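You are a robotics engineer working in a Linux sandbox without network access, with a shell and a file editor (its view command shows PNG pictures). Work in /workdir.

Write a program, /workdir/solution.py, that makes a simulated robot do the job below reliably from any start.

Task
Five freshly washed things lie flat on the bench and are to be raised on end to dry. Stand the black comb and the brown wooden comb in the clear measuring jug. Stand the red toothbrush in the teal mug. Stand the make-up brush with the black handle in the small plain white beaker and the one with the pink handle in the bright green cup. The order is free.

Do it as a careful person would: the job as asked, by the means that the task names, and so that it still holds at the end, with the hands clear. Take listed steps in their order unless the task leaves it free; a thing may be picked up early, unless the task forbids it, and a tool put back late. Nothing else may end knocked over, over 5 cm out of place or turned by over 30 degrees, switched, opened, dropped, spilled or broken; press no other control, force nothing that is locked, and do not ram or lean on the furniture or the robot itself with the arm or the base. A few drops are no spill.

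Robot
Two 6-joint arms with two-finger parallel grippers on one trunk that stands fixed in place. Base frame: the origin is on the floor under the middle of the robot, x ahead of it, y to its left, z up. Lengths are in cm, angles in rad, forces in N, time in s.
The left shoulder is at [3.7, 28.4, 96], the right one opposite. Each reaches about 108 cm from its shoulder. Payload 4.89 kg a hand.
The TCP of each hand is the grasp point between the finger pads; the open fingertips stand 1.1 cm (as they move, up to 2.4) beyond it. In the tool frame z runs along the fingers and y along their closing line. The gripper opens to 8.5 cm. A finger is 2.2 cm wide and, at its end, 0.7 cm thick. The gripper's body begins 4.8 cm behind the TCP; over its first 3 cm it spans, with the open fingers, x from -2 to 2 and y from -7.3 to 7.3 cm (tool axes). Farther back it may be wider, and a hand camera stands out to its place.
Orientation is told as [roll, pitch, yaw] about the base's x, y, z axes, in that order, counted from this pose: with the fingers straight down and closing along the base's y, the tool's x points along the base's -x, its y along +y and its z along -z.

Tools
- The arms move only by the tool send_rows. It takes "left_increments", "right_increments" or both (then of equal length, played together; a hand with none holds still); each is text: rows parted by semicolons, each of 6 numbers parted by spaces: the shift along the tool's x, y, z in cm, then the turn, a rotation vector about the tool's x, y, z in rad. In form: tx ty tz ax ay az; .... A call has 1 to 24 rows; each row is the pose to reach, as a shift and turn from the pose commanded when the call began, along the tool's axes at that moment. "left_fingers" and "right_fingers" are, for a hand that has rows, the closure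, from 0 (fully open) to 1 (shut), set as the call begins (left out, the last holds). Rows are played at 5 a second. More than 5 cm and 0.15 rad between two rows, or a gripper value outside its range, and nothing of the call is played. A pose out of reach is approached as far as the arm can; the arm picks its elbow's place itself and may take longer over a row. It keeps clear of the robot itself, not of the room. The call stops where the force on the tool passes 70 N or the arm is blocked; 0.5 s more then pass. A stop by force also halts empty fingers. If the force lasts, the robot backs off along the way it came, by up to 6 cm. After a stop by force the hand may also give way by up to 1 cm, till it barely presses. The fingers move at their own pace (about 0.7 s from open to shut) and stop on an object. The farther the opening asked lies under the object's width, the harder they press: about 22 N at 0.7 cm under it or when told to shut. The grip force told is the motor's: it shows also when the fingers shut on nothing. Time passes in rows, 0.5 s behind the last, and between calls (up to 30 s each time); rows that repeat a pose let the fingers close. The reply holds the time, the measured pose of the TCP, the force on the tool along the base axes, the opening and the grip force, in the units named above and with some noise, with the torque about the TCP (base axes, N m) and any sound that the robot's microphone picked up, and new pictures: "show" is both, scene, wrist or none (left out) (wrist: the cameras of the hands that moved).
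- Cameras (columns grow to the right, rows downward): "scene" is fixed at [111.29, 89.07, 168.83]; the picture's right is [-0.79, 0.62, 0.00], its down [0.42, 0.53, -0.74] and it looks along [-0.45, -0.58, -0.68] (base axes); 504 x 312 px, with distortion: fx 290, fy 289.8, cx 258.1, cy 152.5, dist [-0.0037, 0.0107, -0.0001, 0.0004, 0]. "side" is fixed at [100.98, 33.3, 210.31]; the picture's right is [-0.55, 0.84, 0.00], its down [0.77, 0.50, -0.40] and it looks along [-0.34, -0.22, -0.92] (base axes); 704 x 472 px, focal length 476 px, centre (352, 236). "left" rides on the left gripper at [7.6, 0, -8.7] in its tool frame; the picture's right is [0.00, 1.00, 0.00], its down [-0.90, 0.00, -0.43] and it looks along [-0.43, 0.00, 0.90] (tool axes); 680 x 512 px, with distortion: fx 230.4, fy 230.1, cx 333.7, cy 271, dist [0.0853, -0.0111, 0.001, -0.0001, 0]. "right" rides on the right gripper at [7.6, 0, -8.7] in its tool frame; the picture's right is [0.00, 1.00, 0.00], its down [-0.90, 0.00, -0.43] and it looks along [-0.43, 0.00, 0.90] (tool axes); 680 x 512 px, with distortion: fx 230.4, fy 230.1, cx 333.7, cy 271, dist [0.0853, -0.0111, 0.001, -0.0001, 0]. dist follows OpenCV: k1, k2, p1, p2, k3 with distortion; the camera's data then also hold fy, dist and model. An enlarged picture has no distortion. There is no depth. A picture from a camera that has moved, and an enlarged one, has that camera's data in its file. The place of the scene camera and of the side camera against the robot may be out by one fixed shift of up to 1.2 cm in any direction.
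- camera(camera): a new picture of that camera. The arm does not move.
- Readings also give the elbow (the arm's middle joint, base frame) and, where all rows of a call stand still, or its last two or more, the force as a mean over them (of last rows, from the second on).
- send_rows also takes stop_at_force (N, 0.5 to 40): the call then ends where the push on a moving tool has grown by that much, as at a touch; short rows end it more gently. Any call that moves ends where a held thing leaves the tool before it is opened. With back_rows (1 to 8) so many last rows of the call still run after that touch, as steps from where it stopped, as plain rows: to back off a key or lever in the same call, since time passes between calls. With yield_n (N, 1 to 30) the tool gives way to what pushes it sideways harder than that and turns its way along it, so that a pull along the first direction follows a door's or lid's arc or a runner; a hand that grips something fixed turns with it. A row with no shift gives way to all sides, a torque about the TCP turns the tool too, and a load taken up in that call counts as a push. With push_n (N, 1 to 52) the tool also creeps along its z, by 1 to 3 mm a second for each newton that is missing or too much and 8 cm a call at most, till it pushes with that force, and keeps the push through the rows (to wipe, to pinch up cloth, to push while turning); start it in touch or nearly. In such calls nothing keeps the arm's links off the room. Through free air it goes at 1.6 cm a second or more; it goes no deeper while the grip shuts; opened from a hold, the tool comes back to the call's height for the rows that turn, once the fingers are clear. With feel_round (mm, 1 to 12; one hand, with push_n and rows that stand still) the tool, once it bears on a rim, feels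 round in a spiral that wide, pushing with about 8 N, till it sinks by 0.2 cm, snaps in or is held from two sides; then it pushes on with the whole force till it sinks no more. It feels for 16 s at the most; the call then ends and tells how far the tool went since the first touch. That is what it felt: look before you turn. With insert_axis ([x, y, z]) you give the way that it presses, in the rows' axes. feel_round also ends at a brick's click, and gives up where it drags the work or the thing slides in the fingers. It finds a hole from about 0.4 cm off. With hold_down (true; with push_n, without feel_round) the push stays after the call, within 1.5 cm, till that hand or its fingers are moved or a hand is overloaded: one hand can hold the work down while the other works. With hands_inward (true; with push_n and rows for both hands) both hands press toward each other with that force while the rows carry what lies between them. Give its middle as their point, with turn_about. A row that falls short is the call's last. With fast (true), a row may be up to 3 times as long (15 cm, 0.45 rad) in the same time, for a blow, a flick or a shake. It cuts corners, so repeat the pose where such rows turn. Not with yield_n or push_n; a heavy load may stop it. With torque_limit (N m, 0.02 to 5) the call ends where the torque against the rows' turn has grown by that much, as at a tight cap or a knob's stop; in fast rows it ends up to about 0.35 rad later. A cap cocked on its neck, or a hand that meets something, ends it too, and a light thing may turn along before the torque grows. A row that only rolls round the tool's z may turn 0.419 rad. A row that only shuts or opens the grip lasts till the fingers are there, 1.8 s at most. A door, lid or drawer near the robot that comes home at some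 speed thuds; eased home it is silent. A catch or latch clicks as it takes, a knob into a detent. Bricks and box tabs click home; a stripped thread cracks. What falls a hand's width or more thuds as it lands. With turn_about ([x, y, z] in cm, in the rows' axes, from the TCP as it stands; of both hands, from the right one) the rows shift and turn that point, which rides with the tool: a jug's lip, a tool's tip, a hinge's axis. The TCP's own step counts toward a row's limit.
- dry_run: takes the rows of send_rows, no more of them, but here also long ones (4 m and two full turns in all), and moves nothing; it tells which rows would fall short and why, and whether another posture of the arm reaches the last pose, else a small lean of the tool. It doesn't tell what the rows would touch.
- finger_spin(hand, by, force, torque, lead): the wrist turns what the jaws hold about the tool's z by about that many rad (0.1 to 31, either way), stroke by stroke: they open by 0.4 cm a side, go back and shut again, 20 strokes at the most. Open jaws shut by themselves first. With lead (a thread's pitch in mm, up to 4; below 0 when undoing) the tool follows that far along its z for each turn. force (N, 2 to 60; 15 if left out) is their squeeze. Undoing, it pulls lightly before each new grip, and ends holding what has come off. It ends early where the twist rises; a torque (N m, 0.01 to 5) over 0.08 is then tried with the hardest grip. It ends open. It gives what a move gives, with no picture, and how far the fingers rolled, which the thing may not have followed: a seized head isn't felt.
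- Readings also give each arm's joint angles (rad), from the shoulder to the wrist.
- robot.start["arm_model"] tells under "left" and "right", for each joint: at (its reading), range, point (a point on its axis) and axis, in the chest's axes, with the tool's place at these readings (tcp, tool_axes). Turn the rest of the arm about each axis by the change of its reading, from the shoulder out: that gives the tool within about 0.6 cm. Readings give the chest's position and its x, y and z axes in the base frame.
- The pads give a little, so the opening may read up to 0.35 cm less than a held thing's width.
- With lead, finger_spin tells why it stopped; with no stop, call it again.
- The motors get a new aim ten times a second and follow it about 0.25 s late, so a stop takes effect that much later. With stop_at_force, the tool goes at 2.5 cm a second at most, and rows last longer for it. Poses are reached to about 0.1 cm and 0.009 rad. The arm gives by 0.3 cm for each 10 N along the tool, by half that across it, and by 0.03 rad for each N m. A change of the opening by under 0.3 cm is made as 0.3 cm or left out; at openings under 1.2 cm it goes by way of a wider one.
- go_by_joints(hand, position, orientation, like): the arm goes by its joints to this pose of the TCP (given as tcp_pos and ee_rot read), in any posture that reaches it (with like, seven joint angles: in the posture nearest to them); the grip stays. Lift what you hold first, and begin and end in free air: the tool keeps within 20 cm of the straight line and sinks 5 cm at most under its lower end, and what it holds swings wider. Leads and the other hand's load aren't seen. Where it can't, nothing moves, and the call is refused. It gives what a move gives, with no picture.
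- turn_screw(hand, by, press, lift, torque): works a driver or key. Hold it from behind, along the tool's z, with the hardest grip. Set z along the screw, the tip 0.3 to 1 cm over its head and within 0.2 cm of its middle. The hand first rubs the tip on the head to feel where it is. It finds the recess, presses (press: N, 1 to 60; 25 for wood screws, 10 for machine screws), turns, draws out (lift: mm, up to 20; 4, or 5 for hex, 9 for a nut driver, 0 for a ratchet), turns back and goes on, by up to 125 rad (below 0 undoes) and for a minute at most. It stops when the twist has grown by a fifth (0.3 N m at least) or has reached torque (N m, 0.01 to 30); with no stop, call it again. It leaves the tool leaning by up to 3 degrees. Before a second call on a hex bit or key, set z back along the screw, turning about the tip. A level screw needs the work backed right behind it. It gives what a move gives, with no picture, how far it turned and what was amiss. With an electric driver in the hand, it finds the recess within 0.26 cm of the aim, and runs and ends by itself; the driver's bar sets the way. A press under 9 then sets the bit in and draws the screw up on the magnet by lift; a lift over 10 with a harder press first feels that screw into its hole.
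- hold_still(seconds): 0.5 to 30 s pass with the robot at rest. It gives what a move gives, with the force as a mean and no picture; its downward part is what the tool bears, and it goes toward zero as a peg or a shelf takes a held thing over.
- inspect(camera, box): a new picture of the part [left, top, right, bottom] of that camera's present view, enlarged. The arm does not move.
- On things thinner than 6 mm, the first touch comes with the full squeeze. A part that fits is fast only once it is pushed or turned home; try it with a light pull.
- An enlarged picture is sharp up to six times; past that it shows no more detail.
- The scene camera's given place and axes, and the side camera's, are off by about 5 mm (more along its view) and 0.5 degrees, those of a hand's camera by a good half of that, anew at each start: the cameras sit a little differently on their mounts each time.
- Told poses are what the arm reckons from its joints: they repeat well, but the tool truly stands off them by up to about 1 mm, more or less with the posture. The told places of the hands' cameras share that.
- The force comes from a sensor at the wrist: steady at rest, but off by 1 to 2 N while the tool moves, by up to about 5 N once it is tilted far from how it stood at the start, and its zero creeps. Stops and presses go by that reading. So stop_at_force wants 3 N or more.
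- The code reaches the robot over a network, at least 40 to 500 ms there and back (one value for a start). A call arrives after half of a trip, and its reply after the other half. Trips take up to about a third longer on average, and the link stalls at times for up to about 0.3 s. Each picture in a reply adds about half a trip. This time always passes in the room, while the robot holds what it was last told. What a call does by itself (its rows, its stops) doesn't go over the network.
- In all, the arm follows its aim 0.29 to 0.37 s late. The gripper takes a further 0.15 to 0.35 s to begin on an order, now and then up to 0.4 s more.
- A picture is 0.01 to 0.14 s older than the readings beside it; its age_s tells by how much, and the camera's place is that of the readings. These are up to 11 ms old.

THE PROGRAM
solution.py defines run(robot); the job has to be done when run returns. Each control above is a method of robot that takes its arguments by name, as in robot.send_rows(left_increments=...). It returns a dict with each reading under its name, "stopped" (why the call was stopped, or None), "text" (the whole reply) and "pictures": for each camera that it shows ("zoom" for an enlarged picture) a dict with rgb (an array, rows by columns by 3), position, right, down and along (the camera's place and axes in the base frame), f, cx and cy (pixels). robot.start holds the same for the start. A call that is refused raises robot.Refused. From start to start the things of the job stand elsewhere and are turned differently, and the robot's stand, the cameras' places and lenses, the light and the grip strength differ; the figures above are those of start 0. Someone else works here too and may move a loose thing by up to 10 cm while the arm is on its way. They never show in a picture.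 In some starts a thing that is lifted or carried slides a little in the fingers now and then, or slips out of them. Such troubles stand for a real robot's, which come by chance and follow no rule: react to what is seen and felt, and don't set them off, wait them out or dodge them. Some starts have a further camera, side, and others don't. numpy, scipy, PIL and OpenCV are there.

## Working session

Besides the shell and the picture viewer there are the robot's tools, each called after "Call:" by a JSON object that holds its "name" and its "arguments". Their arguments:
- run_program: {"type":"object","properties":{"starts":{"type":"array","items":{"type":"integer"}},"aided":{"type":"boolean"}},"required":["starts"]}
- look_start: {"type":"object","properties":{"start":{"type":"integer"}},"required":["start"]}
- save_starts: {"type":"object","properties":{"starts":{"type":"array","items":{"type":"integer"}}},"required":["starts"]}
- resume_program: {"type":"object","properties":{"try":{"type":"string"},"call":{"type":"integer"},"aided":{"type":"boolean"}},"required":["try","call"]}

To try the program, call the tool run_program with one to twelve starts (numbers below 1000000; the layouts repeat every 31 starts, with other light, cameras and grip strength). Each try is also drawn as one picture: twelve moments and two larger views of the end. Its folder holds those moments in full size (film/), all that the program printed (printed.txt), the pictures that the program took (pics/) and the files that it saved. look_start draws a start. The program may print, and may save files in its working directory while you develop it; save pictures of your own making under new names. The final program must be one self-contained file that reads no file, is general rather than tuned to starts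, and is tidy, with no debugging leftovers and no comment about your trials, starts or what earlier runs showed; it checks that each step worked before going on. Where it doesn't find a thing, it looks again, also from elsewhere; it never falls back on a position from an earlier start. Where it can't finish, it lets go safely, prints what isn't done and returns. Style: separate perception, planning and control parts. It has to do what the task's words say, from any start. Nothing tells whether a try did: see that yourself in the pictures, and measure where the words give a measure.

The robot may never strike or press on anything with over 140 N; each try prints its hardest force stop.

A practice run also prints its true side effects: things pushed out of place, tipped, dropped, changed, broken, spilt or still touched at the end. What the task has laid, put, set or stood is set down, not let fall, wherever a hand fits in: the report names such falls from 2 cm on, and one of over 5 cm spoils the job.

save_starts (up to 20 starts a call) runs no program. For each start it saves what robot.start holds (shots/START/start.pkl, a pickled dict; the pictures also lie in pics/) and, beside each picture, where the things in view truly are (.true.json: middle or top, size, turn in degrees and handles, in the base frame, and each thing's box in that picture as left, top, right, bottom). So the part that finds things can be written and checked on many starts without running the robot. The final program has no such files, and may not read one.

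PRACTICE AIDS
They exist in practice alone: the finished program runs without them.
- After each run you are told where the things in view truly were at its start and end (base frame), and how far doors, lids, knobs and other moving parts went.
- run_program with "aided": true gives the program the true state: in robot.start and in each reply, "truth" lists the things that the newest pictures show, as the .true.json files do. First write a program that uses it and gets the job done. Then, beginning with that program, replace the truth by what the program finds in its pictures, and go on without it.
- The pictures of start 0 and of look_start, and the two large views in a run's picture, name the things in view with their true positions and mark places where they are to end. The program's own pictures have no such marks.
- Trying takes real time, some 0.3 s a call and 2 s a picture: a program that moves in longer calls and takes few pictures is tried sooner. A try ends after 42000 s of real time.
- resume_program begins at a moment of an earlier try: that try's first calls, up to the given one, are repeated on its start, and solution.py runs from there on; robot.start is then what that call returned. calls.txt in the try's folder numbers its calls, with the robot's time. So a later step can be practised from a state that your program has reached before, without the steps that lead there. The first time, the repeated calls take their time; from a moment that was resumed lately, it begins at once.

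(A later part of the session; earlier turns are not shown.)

```bash
cd /workdir; cat src/p0_base.py src/p1_models.py
```

```text
"""Stand two combs, a toothbrush and two make-up brushes in their vessels.

Each thing is pinched near its head by a hand that leans over that head, turned
upright, and set down handle first so that it leans on the vessel's rim.

Parts: descriptions, perception (hand cameras only), planning, control, the job.
Lengths are in cm and angles in rad; places are in the base frame.
"""
from contextlib import suppress
from dataclasses import dataclass, field, replace
from functools import cache, partial
from itertools import product

import cv2
import numpy as np
from scipy import ndimage
from scipy.spatial.distance import cdist
from scipy.spatial.transform import Rotation, Slerp

HANDS = ("left", "right")
UP = np.array([0.0, 0.0, 1.0])
TOOL_DOWN = np.diag([-1.0, 1.0, -1.0])


def unit(v):
    v = np.asarray(v, float)
    return v / np.maximum(np.linalg.norm(v, axis=-1, keepdims=True), 1e-9)


def heading(angle):
    """Level unit vectors at the given compass angles."""
    angle = np.asarray(angle, float)
    return np.stack([np.cos(angle), np.sin(angle), np.zeros_like(angle)], -1)


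def compass(step):
    """Angles all round, so many degrees apart."""
    return np.radians(np.arange(0, 360, step))


def turn(vector):
    """Rotation matrices of rotation vectors, of any leading shape."""
    vector = np.asarray(vector, float)
    return Rotation.from_rotvec(vector.reshape(-1, 3)).as_matrix().reshape(vector.shape + (3,))


def frame(position, axes):
    """4x4 poses from positions and 3x3 matrices whose columns are the axes."""
    shape = np.broadcast_shapes(np.shape(position)[:-1], np.shape(axes)[:-2])
    pose = np.zeros(shape + (4, 4))
    pose[..., :3, :3], pose[..., :3, 3], pose[..., 3, 3] = axes, position, 1.0
    return pose


def transform(pose, points):
    """Points (n, 3) carried by poses (..., 4, 4), as (..., n, 3)."""
    return points @ np.swapaxes(pose[..., :3, :3], -1, -2) + pose[..., None, :3, 3]


def shifted(pose, offset):
    return frame(pose[..., :3, 3] + offset, pose[..., :3, :3])


def swung(pose, turns, pivot):
    """A pose after each of some turns about a point."""
    return frame(pivot + turns @ (pose[:3, 3] - pivot), turns @ pose[:3, :3])


def combos(*values):
    """Every combination of the given values, one per row."""
    return np.stack(np.meshgrid(*values, indexing="ij"), -1).reshape(-1, len(values))


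def tool_pose(reading, hand):
    axes = Rotation.from_euler("xyz", reading[hand + "_ee_rot"]).as_matrix() @ TOOL_DOWN
    return frame(np.array(reading[hand + "_tcp_pos"], float), axes)


# ======================================================================================
# Descriptions: what the vessels, the things and the hand are like
# ======================================================================================

BENCH_HEIGHTS = np.arange(78.0, 94.0, 0.25)    # the bench top is measured within this range
AREA = np.array([[42.0, -92.0], [118.0, 88.0]])  # the level region that is searched
RELIEF_CELL = 0.5


@dataclass(frozen=True)
class VesselKind:
    """An open cone. Radii are outer ones; a clear vessel has a handle and a spout."""
    name: str
    colour: str
    base: float
    rim: float
    height: float
    wall: float = 0.3
    floor: float = 0.5

    @property
    def clear(self):
        return self.colour == "tint"


JUG = VesselKind("clear measuring jug", "tint", 4.9, 5.95, 14.5, 0.25, 0.4)
MUG = VesselKind("teal mug", "teal", 3.0, 3.6, 10.0)
CUP = VesselKind("bright green cup", "green", 3.3, 4.0, 7.5)
BEAKER = VesselKind("white beaker", "white", 2.7, 3.2, 8.0)
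VESSELS = (MUG, CUP, BEAKER, JUG)
JUG_HANDLE = np.array([[5.9, 13.0], [8.8, 13.0], [9.6, 12.4], [9.6, 3.0]])  # (radius, height)


@dataclass(frozen=True)
class ThingKind:
    """A long thing. Its own x runs from the handle's end (the foot) to the head."""
    name: str
    vessel: VesselKind
    outline: tuple      # (x, least y, greatest y) as it lies
    parts: tuple        # (from x, to x, colour); the first is the handle
    level: float        # height of its axis as it lies
    grips: tuple        # x of the places where it is pinched to be stood up
    slope: float = 0.0  # rise of its axis toward the head as it lies
    roll: int = 0       # degrees by which the jaws may be rolled about it and still reach under its axis
    flat: bool = False  # flat things show either face

    @property
    def length(self):
        return self.outline[-1][0]

    def edges(self, x):
        knots = np.array(self.outline)
        return np.interp(x, knots[:, 0], knots[:, 1]), np.interp(x, knots[:, 0], knots[:, 2])

    def width(self, x):
        low, high = self.edges(x)
        return high - low


def comb(name, colour, length, grips):
    half = length / 2
    outline = ((0, -1.4, 0.5), (half - 2, -1.4, -0.05), (half, -1.4, -0.45),
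               (half + 0.1, -1.4, 1.4), (length, -1.4, 1.4))
    parts = ((0, half, colour), (half, length, colour))
    return ThingKind(name, JUG, outline, parts, 0.25, grips, flat=True)


def make_up_brush(name, colour, vessel):
    radii = ((0, 0.4), (8.4, 0.75), (10.9, 0.8), (13.0, 1.1), (14.3, 0.9), (14.8, 0.3))
    parts = ((0, 8.4, colour), (8.7, 10.6, "metal"), (10.9, 14.8, "hair"))
    return ThingKind(name, vessel, tuple((x, -r, r) for x, r in radii), parts, 0.9, (9.9,), slope=0.02, roll=12)


def toothbrush(name, colour, vessel):
    radii = ((0, 0.4), (7, 0.7), (9.9, 0.58), (10, 0.3), (15.1, 0.3), (15.2, 0.55), (18, 0.55))
    parts = ((0, 10, colour), (10, 15.1, colour), (15.3, 18, "bristle"))
    return ThingKind(name, vessel, tuple((x, -r, r) for x, r in radii), parts, 0.45, (13.0,))


THINGS = (      # short ones first: they are less in the way once they stand
    make_up_brush("black make-up brush", "black", BEAKER),
    make_up_brush("pink make-up brush", "pink", CUP),
    toothbrush("red toothbrush", "red", MUG),
    comb("black comb", "black", 19.0, (16.0, 17.2)),
    comb("brown comb", "brown", 24.0, (17.0, 18.5, 20.0)),
)


def chain(start, end, radius, count):
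    """Spheres (x, y, z, radius) along a line; the ends may have a leading shape."""
    share = np.linspace(0, 1, count)[:, None]
    centres = np.asarray(start)[..., None, :] * (1 - share) + np.asarray(end)[..., None, :] * share
    return np.concatenate([centres, np.full(centres.shape[:-1] + (1,), radius)], -1)


def carried(poses, spheres):
    """Spheres of a moving frame at each of its poses."""
    centres = transform(poses, spheres[:, :3])
    return np.concatenate([centres, np.broadcast_to(spheres[:, 3:], centres.shape[:-1] + (1,))], -1)


@dataclass
class Vessel:
    kind: VesselKind
    centre: np.ndarray      # of its underside
    handles: tuple = ()     # compass angles at which its handle may be
    score: float = 0.0

    def fittings(self):
        """Spheres that fill the handle and the spout."""
        spheres = [np.zeros((0, 4))]
        for out in heading(self.handles):
            knots = self.centre + JUG_HANDLE[:, :1] * out + JUG_HANDLE[:, 1:] * UP
            spout = self.centre - self.kind.rim * out + (self.kind.height - 1.0) * UP
            spheres += [chain(knots[0], knots[1], 1.2, 3), chain(knots[2], knots[3], 1.2, 8), np.r_[spout, 1.3]]
        return np.vstack(spheres)

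    def offset(self, other):
        return float(np.linalg.norm(self.centre - other.centre))

    def hides(self, eye, points):
        """Whether the vessel's wall stands between an eye above it and the points."""
        kind, place = self.kind, points - self.centre
        ray = (eye - points) * (kind.height - place[..., 2:]) / np.maximum(eye[2] - points[..., 2:], 0.1)
        nearest = np.clip(-(place * ray)[..., :2].sum(-1) / ((ray[..., :2] ** 2).sum(-1) + 1e-9), 0, 1)

        def outside(at):
            return np.hypot(at[..., 0], at[..., 1]) - kind.base - (kind.rim - kind.base) * at[..., 2] / kind.height

        crossed = np.where(outside(place) < 0, outside(place + ray) > -kind.wall,
                           np.minimum(outside(place + nearest[..., None] * ray), outside(place + ray)) < 0.2)
        return crossed & (place[..., 2] < kind.height)

    @property
    def mouth(self):
        return self.centre + self.kind.height * UP


@dataclass
class Thing:
    kind: ThingKind
    pose: np.ndarray        # its own frame, with the origin at the foot
    score: float = 0.0

    def point(self, x):
        return self.pose[:3, 3] + np.multiply.outer(x, self.pose[:3, 0])

    @property
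    def middle(self):
        return self.point(self.kind.length / 2)

    @property
    def ends(self):
        return self.point(np.array([0, self.kind.length]))

    def spheres(self):
        return carried(self.pose, thing_spheres(self.kind))

    def coincides(self, other):
        """Whether most of it lies where another thing does."""
        return np.median(cdist(self.spheres()[:, :3], other.spheres()[:, :3]).min(1)) < 0.9

    def offset(self, other):
        """How far its ends lie from those of another sighting, at the most."""
        return float(np.linalg.norm(self.ends - other.ends, axis=1).max())


@dataclass
class Load:
    """A thing in a hand."""
    hand: str
    kind: ThingKind
    hold: np.ndarray        # the thing's pose in the tool frame
    width: float            # between the pads

    def spheres(self):
        return carried(self.hold, thing_spheres(self.kind))


def thing_spheres(kind):
    """Spheres that fill a thing, in its own frame."""
    x = np.linspace(0.4, kind.length - 0.4, int(kind.length))
    low, high = kind.edges(x)
    if kind.flat:
        return np.vstack([np.c_[x, y, 0 * x, 0 * x + 0.35] for y in (low + 0.3, high - 0.3)])
    return np.c_[x, 0 * x, 0 * x, high]


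JAW_MAX = 8.5
PAD_HALF_WIDTH = 1.1
PAD_THICKNESS = 0.75
PAD_GIVE = 0.05             # by which the hand gives at a light touch
CAMERA_PLACE = np.array([7.6, 0, -8.7])
CAMERA_SPHERES = np.array([[8.3, 0, -10.0, 2.4], [6.5, 0, -12.0, 1.6], [4.5, 0, -13.0, 1.6]])


def fingertip(opening):
    """How far the fingertips stand beyond the TCP: they swing forward as the jaws shut."""
    return 1.1 + np.sqrt(5.75 ** 2 - (opening / 2 - 0.55) ** 2) - 4.4


def pad_spheres(opening):
    tip, y = fingertip(opening), (opening + PAD_THICKNESS) / 2
    centres = combos([-0.7, 0, 0.7], [-y, y], tip - np.array([0.4, 1.1, 1.9, 2.7]))
    return np.c_[centres, np.full(len(centres), 0.45)]


def gripper_spheres(opening):
    """Spheres that fill the gripper behind its pads, in the tool frame."""
    tip, half, shut = fingertip(opening), opening / 2, 1 - opening / JAW_MAX
    knuckle = (6.2 - 0.65 * shut ** 2, -8.8 + 2.4 * shut)
    links = (((half + 0.8, tip - 1.8), (half + 0.9, tip - 3.6), 0.65, 0.3, 3),
             ((half + 1.0, tip - 4.4), (half + 2.5, tip - 5.1), 0.8, 0.6, 2),
             ((half + 2.6, tip - 5.3), knuckle, 0.85, 0.5, 5),
             ((half + 0.8, tip - 4.5), (1.6, -7.5), 0.9, 1.1, 4))
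    parts = [chain([x, side * a[0], a[1]], [x, side * b[0], b[1]], radius, count)
             for a, b, radius, spread, count in links
             for side in (-1, 1) for x in (-spread, spread)]
    parts.append(chain([0, -3.2, -8.3], [0, 3.2, -8.3], 2.0, 4))
    parts.append(chain([0, 0, -11.0], [0, 0, -14.0], 3.9, 2))
    parts.append(combos([-4.3], [-0.8, 0.8], [-9.2, -10.8], [1.35]))    # the plug, opposite the camera
    return np.vstack(parts)


def hand_spheres(opening):
    return np.vstack([pad_spheres(opening), gripper_spheres(opening), CAMERA_SPHERES])
```

```bash
cd /workdir; sed -n 1,400p src/p2_perception.py
```

```text
# ======================================================================================
# Perception
# ======================================================================================

SEARCH = 26.0               # how far round its last place a lost thing is sought
# Scores, from 0 to 1, that count as a sighting:
VESSEL_SEEN, CLEAR_VESSEL_SEEN, VESSEL_PLAINLY_SEEN = 0.35, 0.17, 0.47
LYING_SEEN, STILL_SEEN, PLAINLY_SEEN = 0.45, 0.33, 0.62
HELD_SEEN, STANDING_SEEN, FALLEN_SEEN = 0.5, 0.3, 0.42
LAYER_SCALE = np.float32(2000)  # colour layers are stored as whole numbers
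LOOKS = {                   # the ways in which a colour may show, in glare and in shadow
    "black": ("black", "matt black", "dark"), "brown": ("brown", "matt brown"),
    "pink": ("pink", "any pink", "pink in green"), "red": ("red", "any red"),
}


def ramp(value, none, full):
    return np.clip((value - none) / (full - none), 0, 1)


def band(value, a, b, c, d):
    return ramp(value, a, b) * ramp(value, d, c)


def blur(image, sigma):
    return cv2.GaussianBlur(image.astype(np.float32), (0, 0), sigma)


def lookup(image, u, v):
    """Bilinear samples of an image at pixel coordinates of any shape."""
    pad = -u.size % 512 or 512
    maps = [np.pad(c.ravel().astype(np.float32), (0, pad)).reshape(-1, 512) for c in (u, v)]
    values = cv2.remap(image, *maps, cv2.INTER_LINEAR, borderMode=cv2.BORDER_CONSTANT)
    return values.reshape((-1,) + image.shape[2:])[:u.size].reshape(u.shape + image.shape[2:])


def colour_layers(rgb):
    """How much each pixel is of each colour, judged against the bench's wood beside it."""
    log = np.log(blur(rgb, 0.6) + 10)
    a, b, light = log[..., 0] - log[..., 1], log[..., 1] - log[..., 2], log.mean(2)
    woody = (a > 0.03) & (a < 0.4) & (b > 0.1) & (b < 0.6) & (light > 3.7)
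    if woody.sum() < 500:
        woody[:] = True
    for spread in (1.0, 0.1):
        near = woody & (abs(a - np.median(a[woody])) < spread) & (abs(b - np.median(b[woody])) < spread)
        woody = near if near.any() else woody
    a, b = a - np.median(a[woody]), b - np.median(b[woody])
    wood = band(a, -0.10, -0.06, 0.07, 0.11) * band(b, -0.16, -0.10, 0.12, 0.2) * ramp(light, 3.3, 3.7)
    size = wood.shape[::-1]
    sums = [cv2.resize(blur(cv2.resize(layer, None, fx=0.125, fy=0.125, interpolation=cv2.INTER_AREA), 2.5), size)
            for layer in (light * wood, wood)]
    shade = light - (sums[0] + 0.01 * np.median(light[woody])) / (sums[1] + 0.01)
    slope = np.hypot(*np.gradient(light))
    layers = {
        "wood": wood * ramp(shade, -0.6, -0.35),
        "matt black": band(a, -0.45, -0.3, 0.02, 0.12) * ramp(b, -0.55, -0.4)
        * np.maximum(ramp(b, -0.08, -0.17) * ramp(shade, -0.1, -0.4), ramp(shade, -0.4, -0.8)),
        "dark": ramp(shade, -1.0, -1.7),
        "matt brown": band(a, 0.08, 0.18, 0.55, 0.7) * band(b, -0.22, -0.12, 0.2, 0.35) * ramp(shade, 0.0, -0.25),
        "any red": ramp(a, 0.08, 0.28) * ramp(b, -0.65, -0.5) * ramp(b - 0.25 * a, -0.12, -0.22),
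        "any pink": band(a, 0.03, 0.15, 0.5, 0.65) * band(b, -0.7, -0.55, -0.3, -0.15),
        "hair": band(a, -0.03, 0.07, 0.4, 0.55) * band(b, -0.45, -0.3, -0.03, 0.08) * ramp(shade, -0.3, -0.6),
        "metal": band(a, -0.15, -0.08, 0.2, 0.3) * band(b, -0.25, -0.15, 0.2, 0.3) * ramp(shade, -0.8, -0.45),
        "white": band(a, -0.3, -0.2, -0.06, -0.01) * band(b, -0.42, -0.32, -0.15, -0.08) * ramp(shade, -1.2, -0.9),
        "green": ramp(a, -0.2, -0.4) * ramp(b, -0.05, 0.1),
        "teal": ramp(a, -0.25, -0.45) * band(b, -0.6, -0.48, -0.1, 0.0),
        "tint": -(light + 2 * b),       # clear plastic darkens and greys what lies behind it
        "edge": np.minimum(slope / (4 * np.median(slope[woody]) + 1e-4), 1),
        "grain": np.clip(blur(light, 1.2) - blur(light, 5), -0.05, 0.05) * cv2.erode(wood, np.ones((9, 9))),
        "tone": np.dstack([2 * a, 2 * b, shade]),
    }
    glare = band(a, -0.3, -0.2, -0.05, 0.0) * band(b, -0.55, -0.42, -0.18, -0.1)
    sheen = band(a, -0.02, 0.06, 0.3, 0.45) * band(b, -0.35, -0.27, -0.14, -0.08)
    layers["black"] = np.maximum(layers["matt black"], 0.65 * glare)
    layers["brown"] = np.maximum(layers["matt brown"], 0.65 * sheen)
    layers["red"] = layers["any red"] * (0.4 + 0.6 * ramp(a, 0.3, 0.65))
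    layers["pink"] = layers["any pink"] * ramp(b, -0.2, -0.33) * ramp(shade, -0.4, -0.15)
    layers["pink in green"] = band(a, -0.35, -0.15, 0.5, 0.65) * band(b, -0.7, -0.55, -0.15, -0.05) \
        * ramp(blur(layers["green"], 8), 0.1, 0.3)
    pale = band(a, -0.3, -0.2, 0.2, 0.4) * band(b, -0.55, -0.42, -0.18, -0.1)
    layers["bristle"] = np.maximum(0.5 * layers["red"], pale)
    return {name: np.rint(layer * LAYER_SCALE).astype(np.int16) for name, layer in layers.items()}


class Camera:
    """The lens and place of one picture; mount is the camera's offset in the tool frame."""

    def __init__(self, picture, tool, mount=np.zeros(3)):
        self.eye = np.asarray(picture["position"], float) + tool[:3, :3] @ mount
        self.axes = np.array([picture["right"], picture["down"], picture["along"]], float)
        self.focal = picture["f"], picture.get("fy", picture["f"])
        self.middle = picture["cx"], picture["cy"]
        self.dist = picture.get("dist", np.zeros(5))

    def pixels(self, points):
        """Pixel coordinates of points; those behind or far beside the lens get (-9, -9)."""
        local = (points - self.eye) @ self.axes.T
        depth = np.maximum(local[..., 2], 1e-3)
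        x, y = local[..., 0] / depth, local[..., 1] / depth
        k1, k2, p1, p2, k3 = self.dist
        r = np.minimum(x * x + y * y, 4.0)
        gain = 1 + r * (k1 + r * (k2 + r * k3))
        u = self.focal[0] * (x * gain + 2 * p1 * x * y + p2 * (r + 2 * x * x)) + self.middle[0]
        v = self.focal[1] * (y * gain + 2 * p2 * x * y + p1 * (r + 2 * y * y)) + self.middle[1]
        return np.where(r < 4, u, -9), np.where(r < 4, v, -9)


class View(Camera):
    """A hand camera's picture, sorted by colour, with the gripper masked out."""

    def __init__(self, reading, hand, mount):
        picture, self.tool = reading["pictures"][hand], tool_pose(reading, hand)
        super().__init__(picture, self.tool, mount)
        self.layers = colour_layers(picture["rgb"])
        self.open = np.zeros(picture["rgb"].shape[:2], np.uint8)
        self.open[2:-2, 2:-2] = 255
        opening = float(np.clip(reading[hand + "_grip_width"], 0, JAW_MAX))
        self.mask(carried(self.tool, pad_spheres(opening)), 0.0)
        self.mask(carried(self.tool, gripper_spheres(opening)), 0.15)

    def mask(self, spheres, margin):
        """Leave out the pixels that show these spheres."""
        ring = heading(np.linspace(0, 2 * np.pi, 12, endpoint=False))
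        centres = spheres[:, :3]
        sight = unit(centres - self.eye)
        across = unit(np.cross(sight, self.axes[0]))
        spokes = ring[:, :1] * across[:, None] + ring[:, 1:2] * np.cross(sight, across)[:, None]
        u, v = self.pixels(centres[:, None] + spokes * (1.05 * spheres[:, 3, None, None] + margin))
        for outline in np.stack([u, v], -1):
            outline = outline[outline[:, 0] != -9].round().astype(np.int32)
            if len(outline) > 2:
                cv2.fillConvexPoly(self.open, outline, 0)

    def locate(self, points, vessels=()):
        """The pixels of points, and whether the picture shows them past the vessels."""
        pixels = self.pixels(points)
        seen = lookup(self.open, *pixels) > 252
        sight = unit(points - self.eye) if vessels else None
        for vessel in vessels:
            if not vessel.kind.clear:
                toward = vessel.centre + vessel.kind.height / 2 * UP - self.eye
                bound = np.hypot(vessel.kind.rim + 0.5, vessel.kind.height / 2)
                in_line = seen & (sight @ toward > np.sqrt(max(toward @ toward - bound ** 2, 0)))
                seen[in_line] = ~vessel.hides(self.eye, points[in_line])
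        return pixels, seen

    def read(self, layer, pixels):
        return lookup(self.layers[layer], *pixels) / LAYER_SCALE

    def sample(self, layer, points, vessels=()):
        pixels, seen = self.locate(points, vessels)
        return self.read(layer, pixels), seen

    def detail(self, points):
        """The weight of this view at the points: near and steep views count most."""
        ray = points - self.eye
        distance = np.linalg.norm(ray, axis=-1)
        return np.minimum((40 / distance) ** 2 * (0.1 + 0.9 * (ray[..., 2] / distance) ** 2), 3.0)

    def onto(self, points, height):
        """Where the sight lines through the points meet a level, or each of a column of levels."""
        ray = points - self.eye
        return self.eye + ray * (height - self.eye[2]) / np.minimum(ray[..., 2:], -1e-3)


def polish(score, start, steps, rounds=5):
    """Climb a score, which takes rows of parameters, on ever finer grids."""
    pattern = combos(*[[0, -step, step] if step else [0] for step in steps])
    best = np.asarray(start, float)
    for level in range(rounds):
        for _ in range(6):
            trials = best + pattern / 2 ** level
            values = score(trials)
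            best = trials[np.argmax(values)]
            if np.argmax(values) == 0:
                break
    return best, float(values.max())


def best_of(fits, least=0.0):
    """The fit with the highest score, or None if none scores enough."""
    return max((fit for fit in fits if fit and fit.score > least), key=lambda fit: fit.score, default=None)


def peaks(rows, values, count, apart):
    """Indices of the best rows that lie apart from each other."""
    values, chosen = values.astype(float), []
    while len(chosen) < count and np.isfinite(values).any():
        chosen.append(int(np.argmax(values)))
        values[np.linalg.norm(rows - rows[chosen[-1]], axis=1) < apart] = -np.inf
    return chosen


def level_grid(step, height, low=AREA[0], high=AREA[1]):
    x, y = np.meshgrid(np.arange(low[0], high[0], step), np.arange(low[1], high[1], step), indexing="ij")
    return np.stack([x, y, np.full_like(x, height)], -1)


def camera_mount(readings, hand):
    """The camera's offset from its stated place, from where its pictures show the open pads."""
    tool = tool_pose(readings[-1], hand)
    camera = Camera(readings[-1]["pictures"][hand], tool)
    brightest = np.max([reading["pictures"][hand]["rgb"] for reading in readings], 0)
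    image = np.log(brightest.mean(2) + 20).astype(np.float32)
    x, y, z = PAD_HALF_WIDTH, JAW_MAX / 2, fingertip(JAW_MAX) - 0.2
    edges = [(chain([x, s * (y + 0.15), z], [x, s * (y + 0.55), z], 0, 5), [0, 0, 1]) for s in (-1, 1)]
    edges += [(chain([0.8 * x, s * y, z], [-0.8 * x, s * y, z], 0, 8), [0, -s, 0]) for s in (-1, 1)]
    edges += [(chain([-x, s * y, z - 0.4], [-x, s * y, z - 3.1], 0, 10), [0, -s, 0]) for s in (-1, 1)]
    points = np.vstack([line[:, :3] for line, _ in edges])
    outward = np.vstack([np.tile(normal, (len(line), 1)) for line, normal in edges])

    def contrast(mounts, gap=0.07):
        outer, inner = (lookup(image, *camera.pixels(transform(tool, points + side * outward - mounts[:, None])))
                        for side in (gap, -gap))
        return (outer - inner).mean(1) - 0.1 * (mounts ** 2).sum(1)

    trials = combos(*[np.arange(-0.6, 0.61, 0.15)] * 3)
    return polish(contrast, trials[np.argmax(contrast(trials, 0.15))], [0.08] * 3, 3)[0]


def bench_height(views):
    """The level at which the views agree best on the grain of the wood."""
    def agreement(height):
        points = level_grid(0.5, height)
        grain, seen = map(np.array, zip(*(view.sample("grain", points) for view in views)))
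        grain = grain * seen
        return (grain.sum(0) ** 2 - (grain ** 2).sum(0)).sum() / (grain ** 2 * (seen.sum(0) - 1)).sum()

    coarse = max(BENCH_HEIGHTS[::4], key=agreement)
    return float(max(BENCH_HEIGHTS[abs(BENCH_HEIGHTS - coarse) < 1], key=agreement))


def fused(views, layer, points, vessels=()):
    """A layer's mean over the views that show the points."""
    total, weights = 0.0, 1e-3
    for view in views:
        values, seen = view.sample(layer, points, vessels)
        weight = seen * view.detail(points)
        total, weights = total + weight * values, weights + weight
    return (total / weights).astype(np.float32)


def bench_outline(views, height):
    """The convex outline of the wooden top."""
    points = level_grid(0.5, height)
    wood = (fused(views, "wood", points) > 0.5).astype(np.uint8)
    labels, _ = ndimage.label(cv2.morphologyEx(wood, cv2.MORPH_OPEN, np.ones((5, 5), np.uint8)))
    labels[labels == 0] = -1
    largest = np.argmax(np.bincount(labels[labels > 0], minlength=1))
    return cv2.convexHull(points[labels == largest][:, :2].astype(np.float32))[:, 0]


def inset(outline, points):
    """How far level points lie inside a convex outline."""
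    along = unit(np.roll(outline, -1, 0) - outline)
    inward = np.c_[-along[:, 1], along[:, 0]]
    inward *= np.sign(((outline.mean(0) - outline) * inward).sum(1, keepdims=True))
    return (points[..., :2] @ inward.T - (outline * inward).sum(1)).min(-1)


def relief(views, height, outline):
    """How high whatever stands on the bench rises over each cell of the level grid.

    A place is empty where the views see wood through it; of the rest of a column,
    the top is where the views agree best on its colour.
    """
    ground, rises = level_grid(RELIEF_CELL, height), np.arange(0.5, 26, 0.75)[:, None, None]
    solid, misfit = [], []
    for rise in rises.ravel():
        tones = np.zeros((len(views),) + ground.shape, np.float32)
        seen, wood = np.zeros(tones.shape[:3], bool), np.zeros(ground.shape[:2], np.float32)
        for i, view in enumerate(views):
            near = abs(ground[0, :, 1] - view.eye[1]) < 48
            pixels, seen[i][:, near] = view.locate(ground[:, near] + rise * UP)
            tones[i][:, near] = view.read("tone", pixels)
            wood[:, near] += seen[i][:, near] * view.read("wood", pixels)
        count = seen.sum(0)
        mean = (tones * seen[..., None]).sum(0) / np.maximum(count, 1)[..., None]
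        misfit.append(blur((seen * np.minimum(abs(tones - mean).sum(-1), 1)).sum(0) / np.maximum(count - 1, 1), 1))
        solid.append((wood < 1.5) & (wood <= 0.4 * count) & (count > 1))
    grounded = np.cumsum(solid, 0) > 0.7 * np.arange(1, len(rises) + 1)[:, None, None]
    misfit = np.where(rises <= ((solid & grounded) * rises).max(0), misfit, np.inf)
    tops = ((misfit < misfit.min(0) + 0.04) * rises).max(0)
    flat = RELIEF_CELL * (fused(views, "wood", ground) < 0.25)
    return np.maximum(ndimage.median_filter(tops, 3), flat) * (inset(outline, ground) > 1)


def distance_field(tops):
    """How far each cell over the level grid lies from a relief; negative within it."""
    def to_zeros(mask):
        cells = cv2.distanceTransform(mask.astype(np.uint8), cv2.DIST_L2, cv2.DIST_MASK_PRECISE)
        return RELIEF_CELL * cells.clip(0, 99)

    levels = np.arange(RELIEF_CELL / 2, 36, RELIEF_CELL, dtype=np.float32)
    beside = np.array([to_zeros(tops <= level) for level in levels])
    room = np.empty(tops.shape + levels.shape, np.float32)
    for i, level in enumerate(levels):
        below = slice(max(i - 24, 0), i + 1)
        outside = np.hypot(beside[below], (level - levels[below])[:, None, None]).min(0)
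        room[..., i] = outside - np.minimum(to_zeros(tops > level), np.maximum(tops - level, 0))
    return room


# ---- Vessels -------------------------------------------------------------------------

def silhouette(view, kind, centres):
    """Points on the outline of vessels as the view casts it on the bench, and outward normals."""
    lift = view.eye[2] - centres[:, 2:]
    scale = lift / np.maximum(lift - kind.height, 1.0)
    offset = (centres - view.eye) * [1, 1, 0] * (scale - 1)
    radius = kind.rim * scale
    distance = np.linalg.norm(offset, axis=1, keepdims=True) + 1e-6
    tangent = np.arccos(np.clip((kind.base - radius) / distance, -1, 1))
    ones, arc, side = np.ones_like(tangent), np.linspace(-1, 1, 20), np.linspace(0.15, 0.85, 5)
    angle = np.hstack([tangent * arc, np.pi + (np.pi - tangent) * arc[2::3], tangent + 0 * side, 0 * side - tangent])
    share = ones * np.r_[np.ones(20), np.zeros(6), side, side]
    real = (share == 1) | (tangent < 3.1)
    normals = heading(angle + np.arctan2(offset[:, 1:2], offset[:, :1]))
    reach = kind.base + share * (radius - kind.base)
    return centres[:, None] + share[..., None] * offset[:, None] + reach[..., None] * normals, normals, real


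def outline_evidence(view, kind, centres, gap):
    """What one view says, point by point, about a vessel at each centre; and which points it shows."""
    points, normals, real = silhouette(view, kind, centres)
    inner, inner_seen = view.sample(kind.colour, points - gap * normals)
    outer, outer_seen = view.sample(kind.colour, points + gap * normals)
    seen = inner_seen & outer_seen & real
    if not kind.clear:
        return inner - outer * (1 - 0.6 * inner * view.sample("edge", points)[0]), seen
    step = np.clip((inner - outer) / 0.12, -1, 1) * (0.3 + 0.7 * view.sample("metal", points - 2 * gap * normals)[0])
    out = np.tile(heading(np.linspace(0, 2 * np.pi, 18, endpoint=False)), (2, 1))
    radius, height = np.repeat([[kind.base, 0.2], [kind.rim - 0.1, kind.height]], 18, 0).T[..., None]
    circles = centres[:, None] + radius * out + height * UP
    edge, edge_seen = view.sample("edge", circles)
    beside = sum(view.sample("edge", circles + side * (gap + 0.35) * out)[0] for side in (-1, 1)) / 2
    return np.hstack([step, 1.5 * (edge - beside)]), np.hstack([seen, edge_seen])


def vessel_scores(views, kind, centres, gap=0.25):
    """How well a vessel shows at each centre (0 to 1), and the weight of the views that show it."""
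    total, weights = np.zeros(len(centres)), np.zeros(len(centres))
    for view in views:
        detail = np.minimum(view.detail(centres), 1.5)
        near = np.flatnonzero(detail > 0.12)
        if len(near):
            evidence, seen = outline_evidence(view, kind, centres[near], gap)
            total[near] += detail[near] * (evidence * seen).mean(1)
            weights[near] += detail[near] * seen.mean(1)
    return total / (weights + 0.2), weights


def least_score(kind):
    return CLEAR_VESSEL_SEEN if kind.clear else VESSEL_SEEN


def fit_vessel(views, kind, centre):
    def score(rows):
        return vessel_scores(views, kind, np.c_[rows, np.full(len(rows), centre[2])])[0]

    best, value = polish(score, centre[:2], [0.4, 0.4], 4)
    return Vessel(kind, np.r_[best, centre[2]], score=value)


def find_vessel(views, kind, centres):
    """The best fit of a vessel among candidate centres, or None."""
    if kind.clear:
        floor = centres[:, None] + 0.6 * kind.base * heading(np.arange(6))
        centres = centres[fused(views, "metal", floor).mean(1) > 0.5]
    else:
        centres = centres[fused(views, kind.colour, centres + UP * kind.height / 2) > 0.35]
    if not len(centres):
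        return None
    values = vessel_scores(views, kind, centres, 0.6)[0]
    return best_of((fit_vessel(views, kind, centres[i]) for i in peaks(centres, values, 4, 2.5)), least_score(kind))


def vessel_near(views, vessel):
    """The best fit of a vessel in the neighbourhood of its last place, or None."""
    centres = level_grid(0.8, vessel.centre[2], vessel.centre[:2] - 12, vessel.centre[:2] + 12).reshape(-1, 3)
    same = fit_vessel(views, vessel.kind, vessel.centre)
    moved = best_of([find_vessel(views, vessel.kind, centres)], same.score + 0.15)
    return best_of([same, moved], least_score(vessel.kind))


def handle_edges(views, jug, poses):
    """How well the edges of a jug's handle, spout and scale show at each of its poses."""
    (inner, top), _, (outer, _), (_, bottom) = JUG_HANDLE
    rim, height = jug.rim, jug.height
    lines = [([inner + 0.5, 1.1, top], [outer, 1.1, top], [0, 0.7, 0], 8),
             ([outer + 0.4, 0.8, top], [outer + 0.4, 0, top], [0.7, 0, 0], 2),
             ([outer, 1.0, top - 2], [outer, 0.9, bottom + 1], [0, 0.7, 0], 6),
             ([-rim - 1.0, 0.3, height], [-rim - 0.3, 1.9, height], [-0.6, 0.3, 0], 4)]
    points = [chain(a, b, 0, count)[:, :3] * [1, side, 1] for a, b, _, count in lines for side in (1, -1)]
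    aside = [np.tile(off, (count, 1)) * [1, side, 1] for _, _, off, count in lines for side in (1, -1)]
    marks = np.array([[0.0, -np.interp(z, [0, height], [jug.base, rim]), z] for z in np.linspace(4, 13, 12)])
    points = np.vstack([*points, marks])
    aside = np.vstack([*aside, np.resize([[3.2, 1.1, 0], [-3.2, 1.1, 0]], marks.shape)])
    on, off = transform(poses, points), transform(poses, points + aside)
```

```bash
cd /workdir; sed -n 400,770p src/p2_perception.py
```

```text
    on, off = transform(poses, points), transform(poses, points + aside)
    total, weights = 0.0, 1e-3
    for view in views:
        edge, seen = view.sample("edge", on)
        weight = seen * np.minimum(view.detail(on), 1.5)
        plain = 0.2 + 0.8 * view.sample("metal", off)[0]
        total = total + (weight * plain * (edge - view.sample("edge", off)[0])).sum(1)
        weights = weights + weight.sum(1)
    return total / weights


def handle_shade(views, poses):
    """How much darker than the bench on both sides a jug's handle shows at each of its poses."""
    (inner, top), _, (outer, _), (_, bottom) = JUG_HANDLE
    bars = (chain([inner + 1.0, 0, top], [outer - 0.3, 0, top], 0, 6),
            chain([outer, 0, top - 1.5], [outer, 0, bottom + 0.8], 0, 10))
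    total, weights = 0.0, 4.0
    for bar, view in product(bars, views):
        points = transform(poses, bar[:, :3])
        across = unit(np.cross(points[:, -1:] - points[:, :1], points - view.eye))
        broad = np.minimum(abs((across * poses[:, None, :3, 1]).sum(-1, keepdims=True)), 1)
        half = broad + 0.3 * np.sqrt(1 - broad ** 2)
        weight, steps = np.minimum(view.detail(points), 1.5) * view.sample("metal", points)[0] ** 2, []
        for side in (across, -across):
            on, on_seen = view.sample("tint", points + side * np.maximum(half - 0.6, 0))
            off, off_seen = view.sample("tint", points + side * (half + 0.6))
            weight = weight * on_seen * off_seen * view.sample("metal", points + side * (half + 0.6))[0]
            steps.append(np.clip((on - off) / 0.07, -1, 1))
        total, weights = total + (weight * np.min(steps, 0)).sum(1), weights + weight.sum(1)
    return total / weights


def handle_angles(views, jug):
    """The compass angles at which a jug's handle may be: one, unless the views leave it in doubt."""
    angles, views = compass(3), best_views(views, jug.mouth, 7)
    poses = frame(jug.centre, turn(angles[:, None] * UP))
    scores = handle_shade(views, poses) + 2 * handle_edges(views, jug.kind, poses)
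    scores = ndimage.gaussian_filter1d(scores, 0.7, mode="wrap")
    return tuple(angles[i] for i in peaks(heading(angles), scores, 4, 0.35) if scores[i] > scores.max() - 0.15)


# ---- Things --------------------------------------------------------------------------

@cache
def pattern_of(kind, step=0.35):
    """Samples of each part: its colour and rows of (x, half widths aside, cm aside, weight).

    Weights are positive on the part and negative in its surround; the thing's ends count more.
    """
    body = [(0, 0, 1), (0.5, 0, 1), (-0.5, 0, 1), (1, -0.15, 1), (-1, 0.15, 1)]
    surround = [(1, 0.2, -1), (1, 0.55, -1), (-1, -0.2, -1), (-1, -0.55, -1)]
    pattern = []
    for start, end, colour in kind.parts:
        rows = [(x, share, aside, weight * (2.5 if min(x, kind.length - x) < 1 else 1))
                for x in np.linspace(start + 0.15, end - 0.15, int((end - start) / step) + 1)
                for share, aside, weight in body + surround * (colour != "metal")]
        beyond = [x for tip, way in ((0, -1), (kind.length, 1)) if tip in (start, end)
                  for x in tip + way * np.arange(0.2, 1, step)]
        rows = np.array(rows + [(x, share, 0, -3) for x in beyond for share in (-0.7, 0, 0.7)])
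        for side in (rows[:, 3] > 0, rows[:, 3] < 0):
            rows[side, 3] /= abs(rows[side, 3].sum())
        pattern.append((colour, rows))
    return pattern


def pattern_points(kind, rows, poses, eye):
    """Where the samples of a part lie, for each pose, when it is seen from an eye."""
    x, share, aside, _ = rows.T
    low, high = kind.edges(x)
    across, half = unit(np.cross(poses[:, :3, 0], poses[:, :3, 3] - eye)), (high - low) / 2
    if kind.flat:
        broad, thin = (abs((across * poses[:, :3, axis]).sum(1, keepdims=True)) for axis in (1, 2))
        half = broad * half + thin * kind.level
    return transform(poses, np.c_[x, (low + high) / 2, 0 * x]) + (share * half + aside)[..., None] * across[:, None]


def joint_score(parts, shown):
    """One score from those of a thing's parts: every part that is in view has to fit, the handle most."""
    weights = np.minimum(2 * np.array(shown), 1)
    weights[0] *= 2
    mean = (weights * np.log(np.maximum(parts, 0) + 0.05)).sum(0) / (weights.sum(0) + 1e-6)
    return (np.exp(mean) - 0.05) * np.minimum(np.mean(shown, 0) / 0.5, 1) ** 0.5


def thing_scores(views, kind, poses, vessels=(), part_count=None):
    """How well a thing, or its first parts, shows at each pose, from 0 to 1."""
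    middles = poses[:, :3, 3] + poses[:, :3, 0] * kind.length / 2
    vessels = [vessel for vessel in vessels if np.linalg.norm(vessel.centre - middles[0]) < 30]
    parts, shown = [], []
    for colour, rows in pattern_of(kind)[:part_count]:
        sides = np.c_[np.maximum(rows[:, 3], 0), np.maximum(-rows[:, 3], 0)]
        totals, weights, most = 0.0, 1e-3, 0.0
        for view in views:
            pixels, seen = view.locate(pattern_points(kind, rows, poses, view.eye), vessels)
            values = np.array([view.read(look, pixels) for look in LOOKS.get(colour, [colour])])
            detail = view.detail(middles)[:, None]
            totals, weights = totals + detail * ((values * seen) @ sides), weights + detail * (seen @ sides)
            most = np.maximum(most, seen @ sides[:, 0])
        parts.append(((totals / weights) @ [1, -1]).max(0))
        shown.append(most)
    return joint_score(parts, shown)


def best_views(views, point, count=5):
    """Those of the views that show a point in most detail."""
    showing = [view for view in views if view.sample("wood", point[None])[1][0]] or views
    return sorted(showing, key=lambda view: -view.detail(point))[:count]


def fit_thing(views, kind, poses, start, steps, vessels=()):
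    """The thing at the best of the poses that a function makes of rows of parameters near a start."""
    best, score = polish(lambda rows: thing_scores(views, kind, poses(rows), vessels), start, steps, 3)
    return Thing(kind, poses(best[None])[0], score)


def lying_poses(kind, rows, face):
    """Poses from rows of (x, y, z of the middle, compass angle, slope); face is 1 or -1."""
    along = heading(rows[:, 3]) * np.cos(rows[:, 4:]) + UP * np.sin(rows[:, 4:])
    across = face * heading(rows[:, 3] + np.pi / 2)
    return frame(rows[:, :3] - along * kind.length / 2, np.stack([along, across, np.cross(along, across)], -1))


def find_lying(views, kind, height, vessels, low=AREA[0], high=AREA[1]):
    """The best fit of a thing that lies flat on the given level, or None."""
    cell = 0.25
    grid = level_grid(cell, height + kind.level, low, high)
    pattern = pattern_of(kind, 0.7)
    maps = {colour: blur(fused(views, colour, grid, vessels), 0.8) for colour in {colour for colour, _ in pattern}}
    key = maps[pattern[0][0]]
    slim = ((key > 0.25) & (key > blur(key, 6) + 0.08))[::2, ::2]
    seeds = grid[::2, ::2][slim][np.argsort((blur(key, 6) - key)[::2, ::2][slim])[:1200]]
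    if not len(seeds):
        return None
    pivot = np.array([kind.parts[0][1] / 2, np.mean(kind.edges(kind.parts[0][1] / 2)), 0])
    rows, faces, values = [], [], []
    for face, angle in product((1, -1) if kind.flat else (1,), compass(4)):
        pose = lying_poses(kind, np.array([[0, 0, 0, angle, 0]]), face)
        middles = seeds - transform(pose[0], pivot[None])
        parts = []
        for colour, samples in pattern:
            cells = (middles[:, None, :2] + pattern_points(kind, samples, pose, 100 * UP)[..., :2] - low) / cell
            parts.append(lookup(maps[colour], cells[..., 1], cells[..., 0]) @ samples[:, 3])
        value = joint_score(parts, np.ones_like(parts))
        rows.append(np.r_[middles[np.argmax(value)], angle, kind.slope])
        faces.append(face)
        values.append(value.max())
    rows = np.array(rows)
    apart = np.c_[rows[:, :2], 8 * heading(rows[:, 3]), 5 * np.array(faces)]
    poses = [lying_poses(kind, rows[i:i + 1], faces[i])[0] for i in peaks(apart, np.array(values), 3, 3.0)]
    return best_of(refit_lying(views, Thing(kind, pose), vessels) for pose in poses)


def refit_lying(views, thing, vessels):
    """The best fit of a thing near where it was, slid and turned on its level."""
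    def poses(rows):
        return shifted(swung(thing.pose, turn(rows[:, 2:] * UP), thing.middle), rows * [1, 1, 0])

    return fit_thing(best_views(views, thing.middle), thing.kind, poses, np.zeros(3), [0.3, 0.3, 0.03], vessels)


def refit_held(views, load, tool, vessels):
    """The best fit of a pinched thing that may have slid between the pads and swung about their closing line.

    One view can hardly tell a swing from a slide, so the fit scores only as well as its worst view.
    """
    thing = Thing(load.kind, tool @ load.hold)
    along, closing = thing.pose[:3, 0], tool[:3, 1]
    tip = tool[:3, 3] + tool[:3, 2] * fingertip(load.width)
    pinch = thing.point((tip - thing.pose[:3, 3]) @ along)

    def poses(rows):
        swing = turn(rows[:, 1:] * closing)
        return shifted(swung(thing.pose, swing, pinch), rows[:, :1] * (swing @ along))

    def scores(rows):
        return np.array([thing_scores([view], thing.kind, poses(rows), vessels, 1) for view in views])

    def merit(rows):
        return np.log(scores(rows) + 0.05).mean(0) - 0.04 * np.linalg.norm(rows / [1, 0.15], axis=1)

    trials = combos(np.arange(-3, 3.1, 0.5), np.radians(np.arange(-48, 49, 2)))
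    best = polish(merit, trials[np.argmax(merit(trials))], [0.25, 0.02], 3)[0][None]
    return Thing(thing.kind, poses(best)[0], scores(best).min())


def find_propped(views, kind, height, vessels, place):
    """The best fit of a thing near a place that lies on top of others or leans on them, or None."""
    views, fits = best_views(views, place, 4), []
    for view, rise in product(views[:2], (1.5, 5.0)):
        seed = find_lying([view], kind, height + rise, vessels, place[:2] - SEARCH, place[:2] + SEARCH)
        if seed is None:
            continue
        poses = partial(lying_poses, kind, face=np.sign(seed.pose[2, 2]))
        levels = combos(*[height + kind.level + np.arange(0, 12, 0.8)] * 2)
        foot, head = (view.onto(seed.point(x), levels[:, i:i + 1]) for i, x in enumerate((0, kind.length)))
        along = unit(head - foot)
        trials = np.c_[(foot + head) / 2, np.arctan2(along[:, 1], along[:, 0]), np.arcsin(along[:, 2])]
        start = trials[np.argmax(thing_scores(views, kind, poses(trials), vessels))]
        fits.append(fit_thing(views, kind, poses, start, [0.4, 0.4, 0.4, 0.04, 0.04], vessels))
    return best_of(fits)


def leaning_poses(kind, vessel, rows, head_up=True):
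    """Poses of a thing that leans in a vessel with an end on its floor.

    The rows hold that end's x and y from the middle, the compass angle at which the thing
    meets the rim, its spin about itself (0: a face toward the rim) and its gap to the rim.
    """
    shape, (x, y, bearing, spin, gap) = vessel.kind, rows.T
    depth, mouth = shape.height - shape.floor, shape.rim - shape.wall
    half = max(np.abs(kind.edges(depth)))
    reach = np.sqrt(mouth ** 2 - half ** 2) - kind.level - half * abs(np.sin(spin)) if kind.flat else mouth - half
    low = np.c_[x, y, 0 * x]
    along = unit(heading(bearing) * (reach - gap)[:, None] + depth * UP - low)
    low = low + vessel.centre + (shape.floor + 0.1) * UP
    if not head_up:
        low, along = low + kind.length * along, -along
    across = unit(np.cross(along, heading(bearing)))
    return frame(low, turn(along * spin[:, None]) @ np.stack([along, across, np.cross(along, across)], -1))


def find_standing(views, kind, vessel, vessels, head_up=True):
    """The best fit of a thing that leans in a vessel."""
    views = best_views(views, vessel.mouth)
    room = vessel.kind.base - vessel.kind.wall - 0.5
    spins = compass(60) if kind.flat else [0.0]
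    bearing, ahead, aside, spin = combos(compass(10), [-1, -0.4, 0.1, 0.6], [-0.5, 0, 0.5], spins).T
    low = room * (heading(bearing) * ahead[:, None] + heading(bearing + np.pi / 2) * aside[:, None])
    trials = np.c_[low[:, :2], bearing, spin]

    def poses(rows):
        inside = rows[:, :2] * room / np.maximum(np.linalg.norm(rows[:, :2], axis=1, keepdims=True), room)
        return leaning_poses(kind, vessel, np.c_[inside, rows[:, 2:], np.zeros(len(rows))], head_up)

    def scores(rows, views=views):
        each = np.sort([thing_scores([view], kind, poses(rows), vessels) for view in views], 0)
        return each[len(views) // 3:].mean(0)       # one of several views may be screened

    starts = trials[peaks(trials * [1, 1, 5, 1], scores(trials, views[:3]), 2, 2.0)]
    fits = [polish(scores, start, [0.5, 0.5, 0.08, 0.3 * kind.flat], 3) for start in starts]
    return best_of(Thing(kind, poses(row[None])[0], score) for row, score in fits)


# ---- The whole scene -----------------------------------------------------------------

@dataclass
class Scene:
    height: float           # of the bench top
    outline: np.ndarray     # of the bench top
    vessels: dict = field(default_factory=dict)
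    things: dict = field(default_factory=dict)
    room: np.ndarray = None  # distance to the clutter, over the level grid and upward
    bumps: list = field(default_factory=list)   # tool poses at which a hand did not meet what was foreseen
    put: set = field(default_factory=set)       # things that were last let go in their vessels

    def raise_by(self, rise):
        """Correct the height of the bench, and of all that is on it."""
        self.height += rise
        for kind, vessel in self.vessels.items():
            self.vessels[kind] = replace(vessel, centre=vessel.centre + rise * UP)
        for kind, thing in self.things.items():
            self.things[kind] = replace(thing, pose=shifted(thing.pose, rise * UP))

    def stands(self, kind):
        """Whether a thing was last seen with its foot on the floor of its vessel."""
        if kind not in self.things or kind.vessel not in self.vessels:
            return False
        thing, vessel = self.things[kind], self.vessels[kind.vessel]
        return np.linalg.norm(thing.point(0) - vessel.centre) < vessel.kind.base + 0.3 and thing.pose[2, 0] > 0.6

    def missing(self):
        return [kind for kind in VESSELS + THINGS if kind not in self.vessels and kind not in self.things]

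    def spread(self):
        """Places spread along the near part of the bench."""
        (near, right), (_, left) = self.outline.min(0), self.outline.max(0)
        return [np.array([near + 18, y, self.height]) for y in np.linspace(right + 18, left - 18, 5)]

    def take_in(self, views, kinds=VESSELS + THINGS):
        for kind in kinds:
            (self.seek_vessel if kind in VESSELS else self.seek_thing)(views, kind)

    def seek_vessel(self, views, kind):
        """Note where the views show a vessel: near its last place if it is there, else anywhere."""
        last = self.vessels.pop(kind, None)
        centres = level_grid(0.8, self.height).reshape(-1, 3)
        centres = centres[inset(self.outline, centres) > 0]
        for other in self.vessels.values():
            centres = centres[np.linalg.norm(centres - other.centre, axis=1) > kind.base + other.kind.base]
        vessel = (last and vessel_near(views, last)) or find_vessel(views, kind, centres)
        if vessel:
            if kind.clear:
                vessel.handles = last.handles if last and last.offset(vessel) < 1 else handle_angles(views, vessel)
            self.vessels[kind] = vessel

    def note_thing(self, kind, fits, least):
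        """Note the best of a thing's fits that is over the bench and not where another thing fits better."""
        others = [thing for thing in self.things.values() if thing.kind is not kind]
        thing = best_of([fit for fit in fits if fit and inset(self.outline, fit.ends).max() > 0 and not any(
            other.score > fit.score and fit.coincides(other) for other in others)], least)
        if thing:
            self.things[kind] = thing
        return thing

    def seek_standing(self, views, kind):
        """Note a thing if the views show it in its vessel; a faint sign will do where it was put there."""
        vessel = self.vessels.get(kind.vessel)
        standing = vessel and find_standing(views, kind, vessel, self.vessels.values())
        return self.note_thing(kind, [standing], STANDING_SEEN if kind in self.put else FALLEN_SEEN)

    def seek_thing(self, views, kind):
        """Note where the views show a thing: in its vessel or flat on the bench.

        One that was put in its vessel may be screened there, so it has to show plainly anywhere else.
        """
        stood = self.stands(kind)
        self.things.pop(kind, None)
        if stood and self.seek_standing(views, kind):
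            return
        lying = find_lying(views, kind, self.height, self.vessels.values())
        if not self.note_thing(kind, [lying], PLAINLY_SEEN if kind in self.put else LYING_SEEN) and not stood:
            self.seek_standing(views, kind)

    def seek_near(self, views, thing):
        """Note where near views show a lying thing: about where it was, unless it shows better elsewhere."""
        vessels, middle = self.vessels.values(), thing.middle[:2]
        same = refit_lying(views, thing, vessels)
        moved = find_lying(views, thing.kind, self.height, vessels, middle - SEARCH, middle + SEARCH)
        fits = best_of([same], STILL_SEEN), best_of([moved], max(PLAINLY_SEEN, same.score + 0.05))
        return self.note_thing(thing.kind, fits, 0)

    def seek_fallen(self, views, kind, place):
        """Note where near views show a thing that may have come to rest in any way near a place."""
        self.things.pop(kind, None)
        vessels, standing = self.vessels.values(), self.seek_standing(views, kind)
        least = standing.score + 0.15 * (kind in self.put) if standing else 0
        flat = find_lying(views, kind, self.height, vessels, place[:2] - SEARCH, place[:2] + SEARCH)
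        if self.note_thing(kind, [flat], max(least, PLAINLY_SEEN)):
            return
        fits = [find_standing(views, kind, vessel, vessels, head_up) for vessel in vessels for head_up in (True, False)
                if np.linalg.norm(vessel.centre - place) < SEARCH]
        propped = find_propped(views, kind, self.height, vessels, place)
        self.note_thing(kind, [flat, propped, *fits], max(least, FALLEN_SEEN))

    def map_clutter(self, views):
        """Note how far each place lies from whatever else stands on the bench."""
        tops, ground = relief(views, self.height, self.outline), level_grid(RELIEF_CELL, self.height)
        known = [np.r_[vessel.centre, vessel.kind.rim + 2.0][None] for vessel in self.vessels.values()]
        known += [vessel.fittings() for vessel in self.vessels.values()]
        known += [thing.spheres() for thing in self.things.values()]
        for x, y, _, radius in np.vstack(known + [np.zeros((0, 4))]):
            tops[np.hypot(ground[..., 0] - x, ground[..., 1] - y) < radius + 1.2] = 0
        filled = ndimage.grey_closing(tops, 5) * (tops > 0)     # hollow things count as full
        tops = np.maximum(ndimage.grey_opening(filled, 3), np.minimum(tops, RELIEF_CELL))
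        labels, count = ndimage.label(tops > 1.5)
        for label in range(1, count + 1):       # plain faces seem higher in their middles than they are
            blob = labels == label
            tops[blob] = 1.15 * np.minimum(tops[blob], np.percentile(tops[blob], 65))
        self.room = distance_field(tops)

    def clutter(self, points):
        """How far points lie from the clutter; negative within it."""
        cells = np.rint((points - np.r_[AREA[0], self.height + RELIEF_CELL / 2]) / RELIEF_CELL).astype(int)
        return self.room[tuple(np.moveaxis(np.clip(cells, 0, np.array(self.room.shape) - 1), -1, 0))]
```

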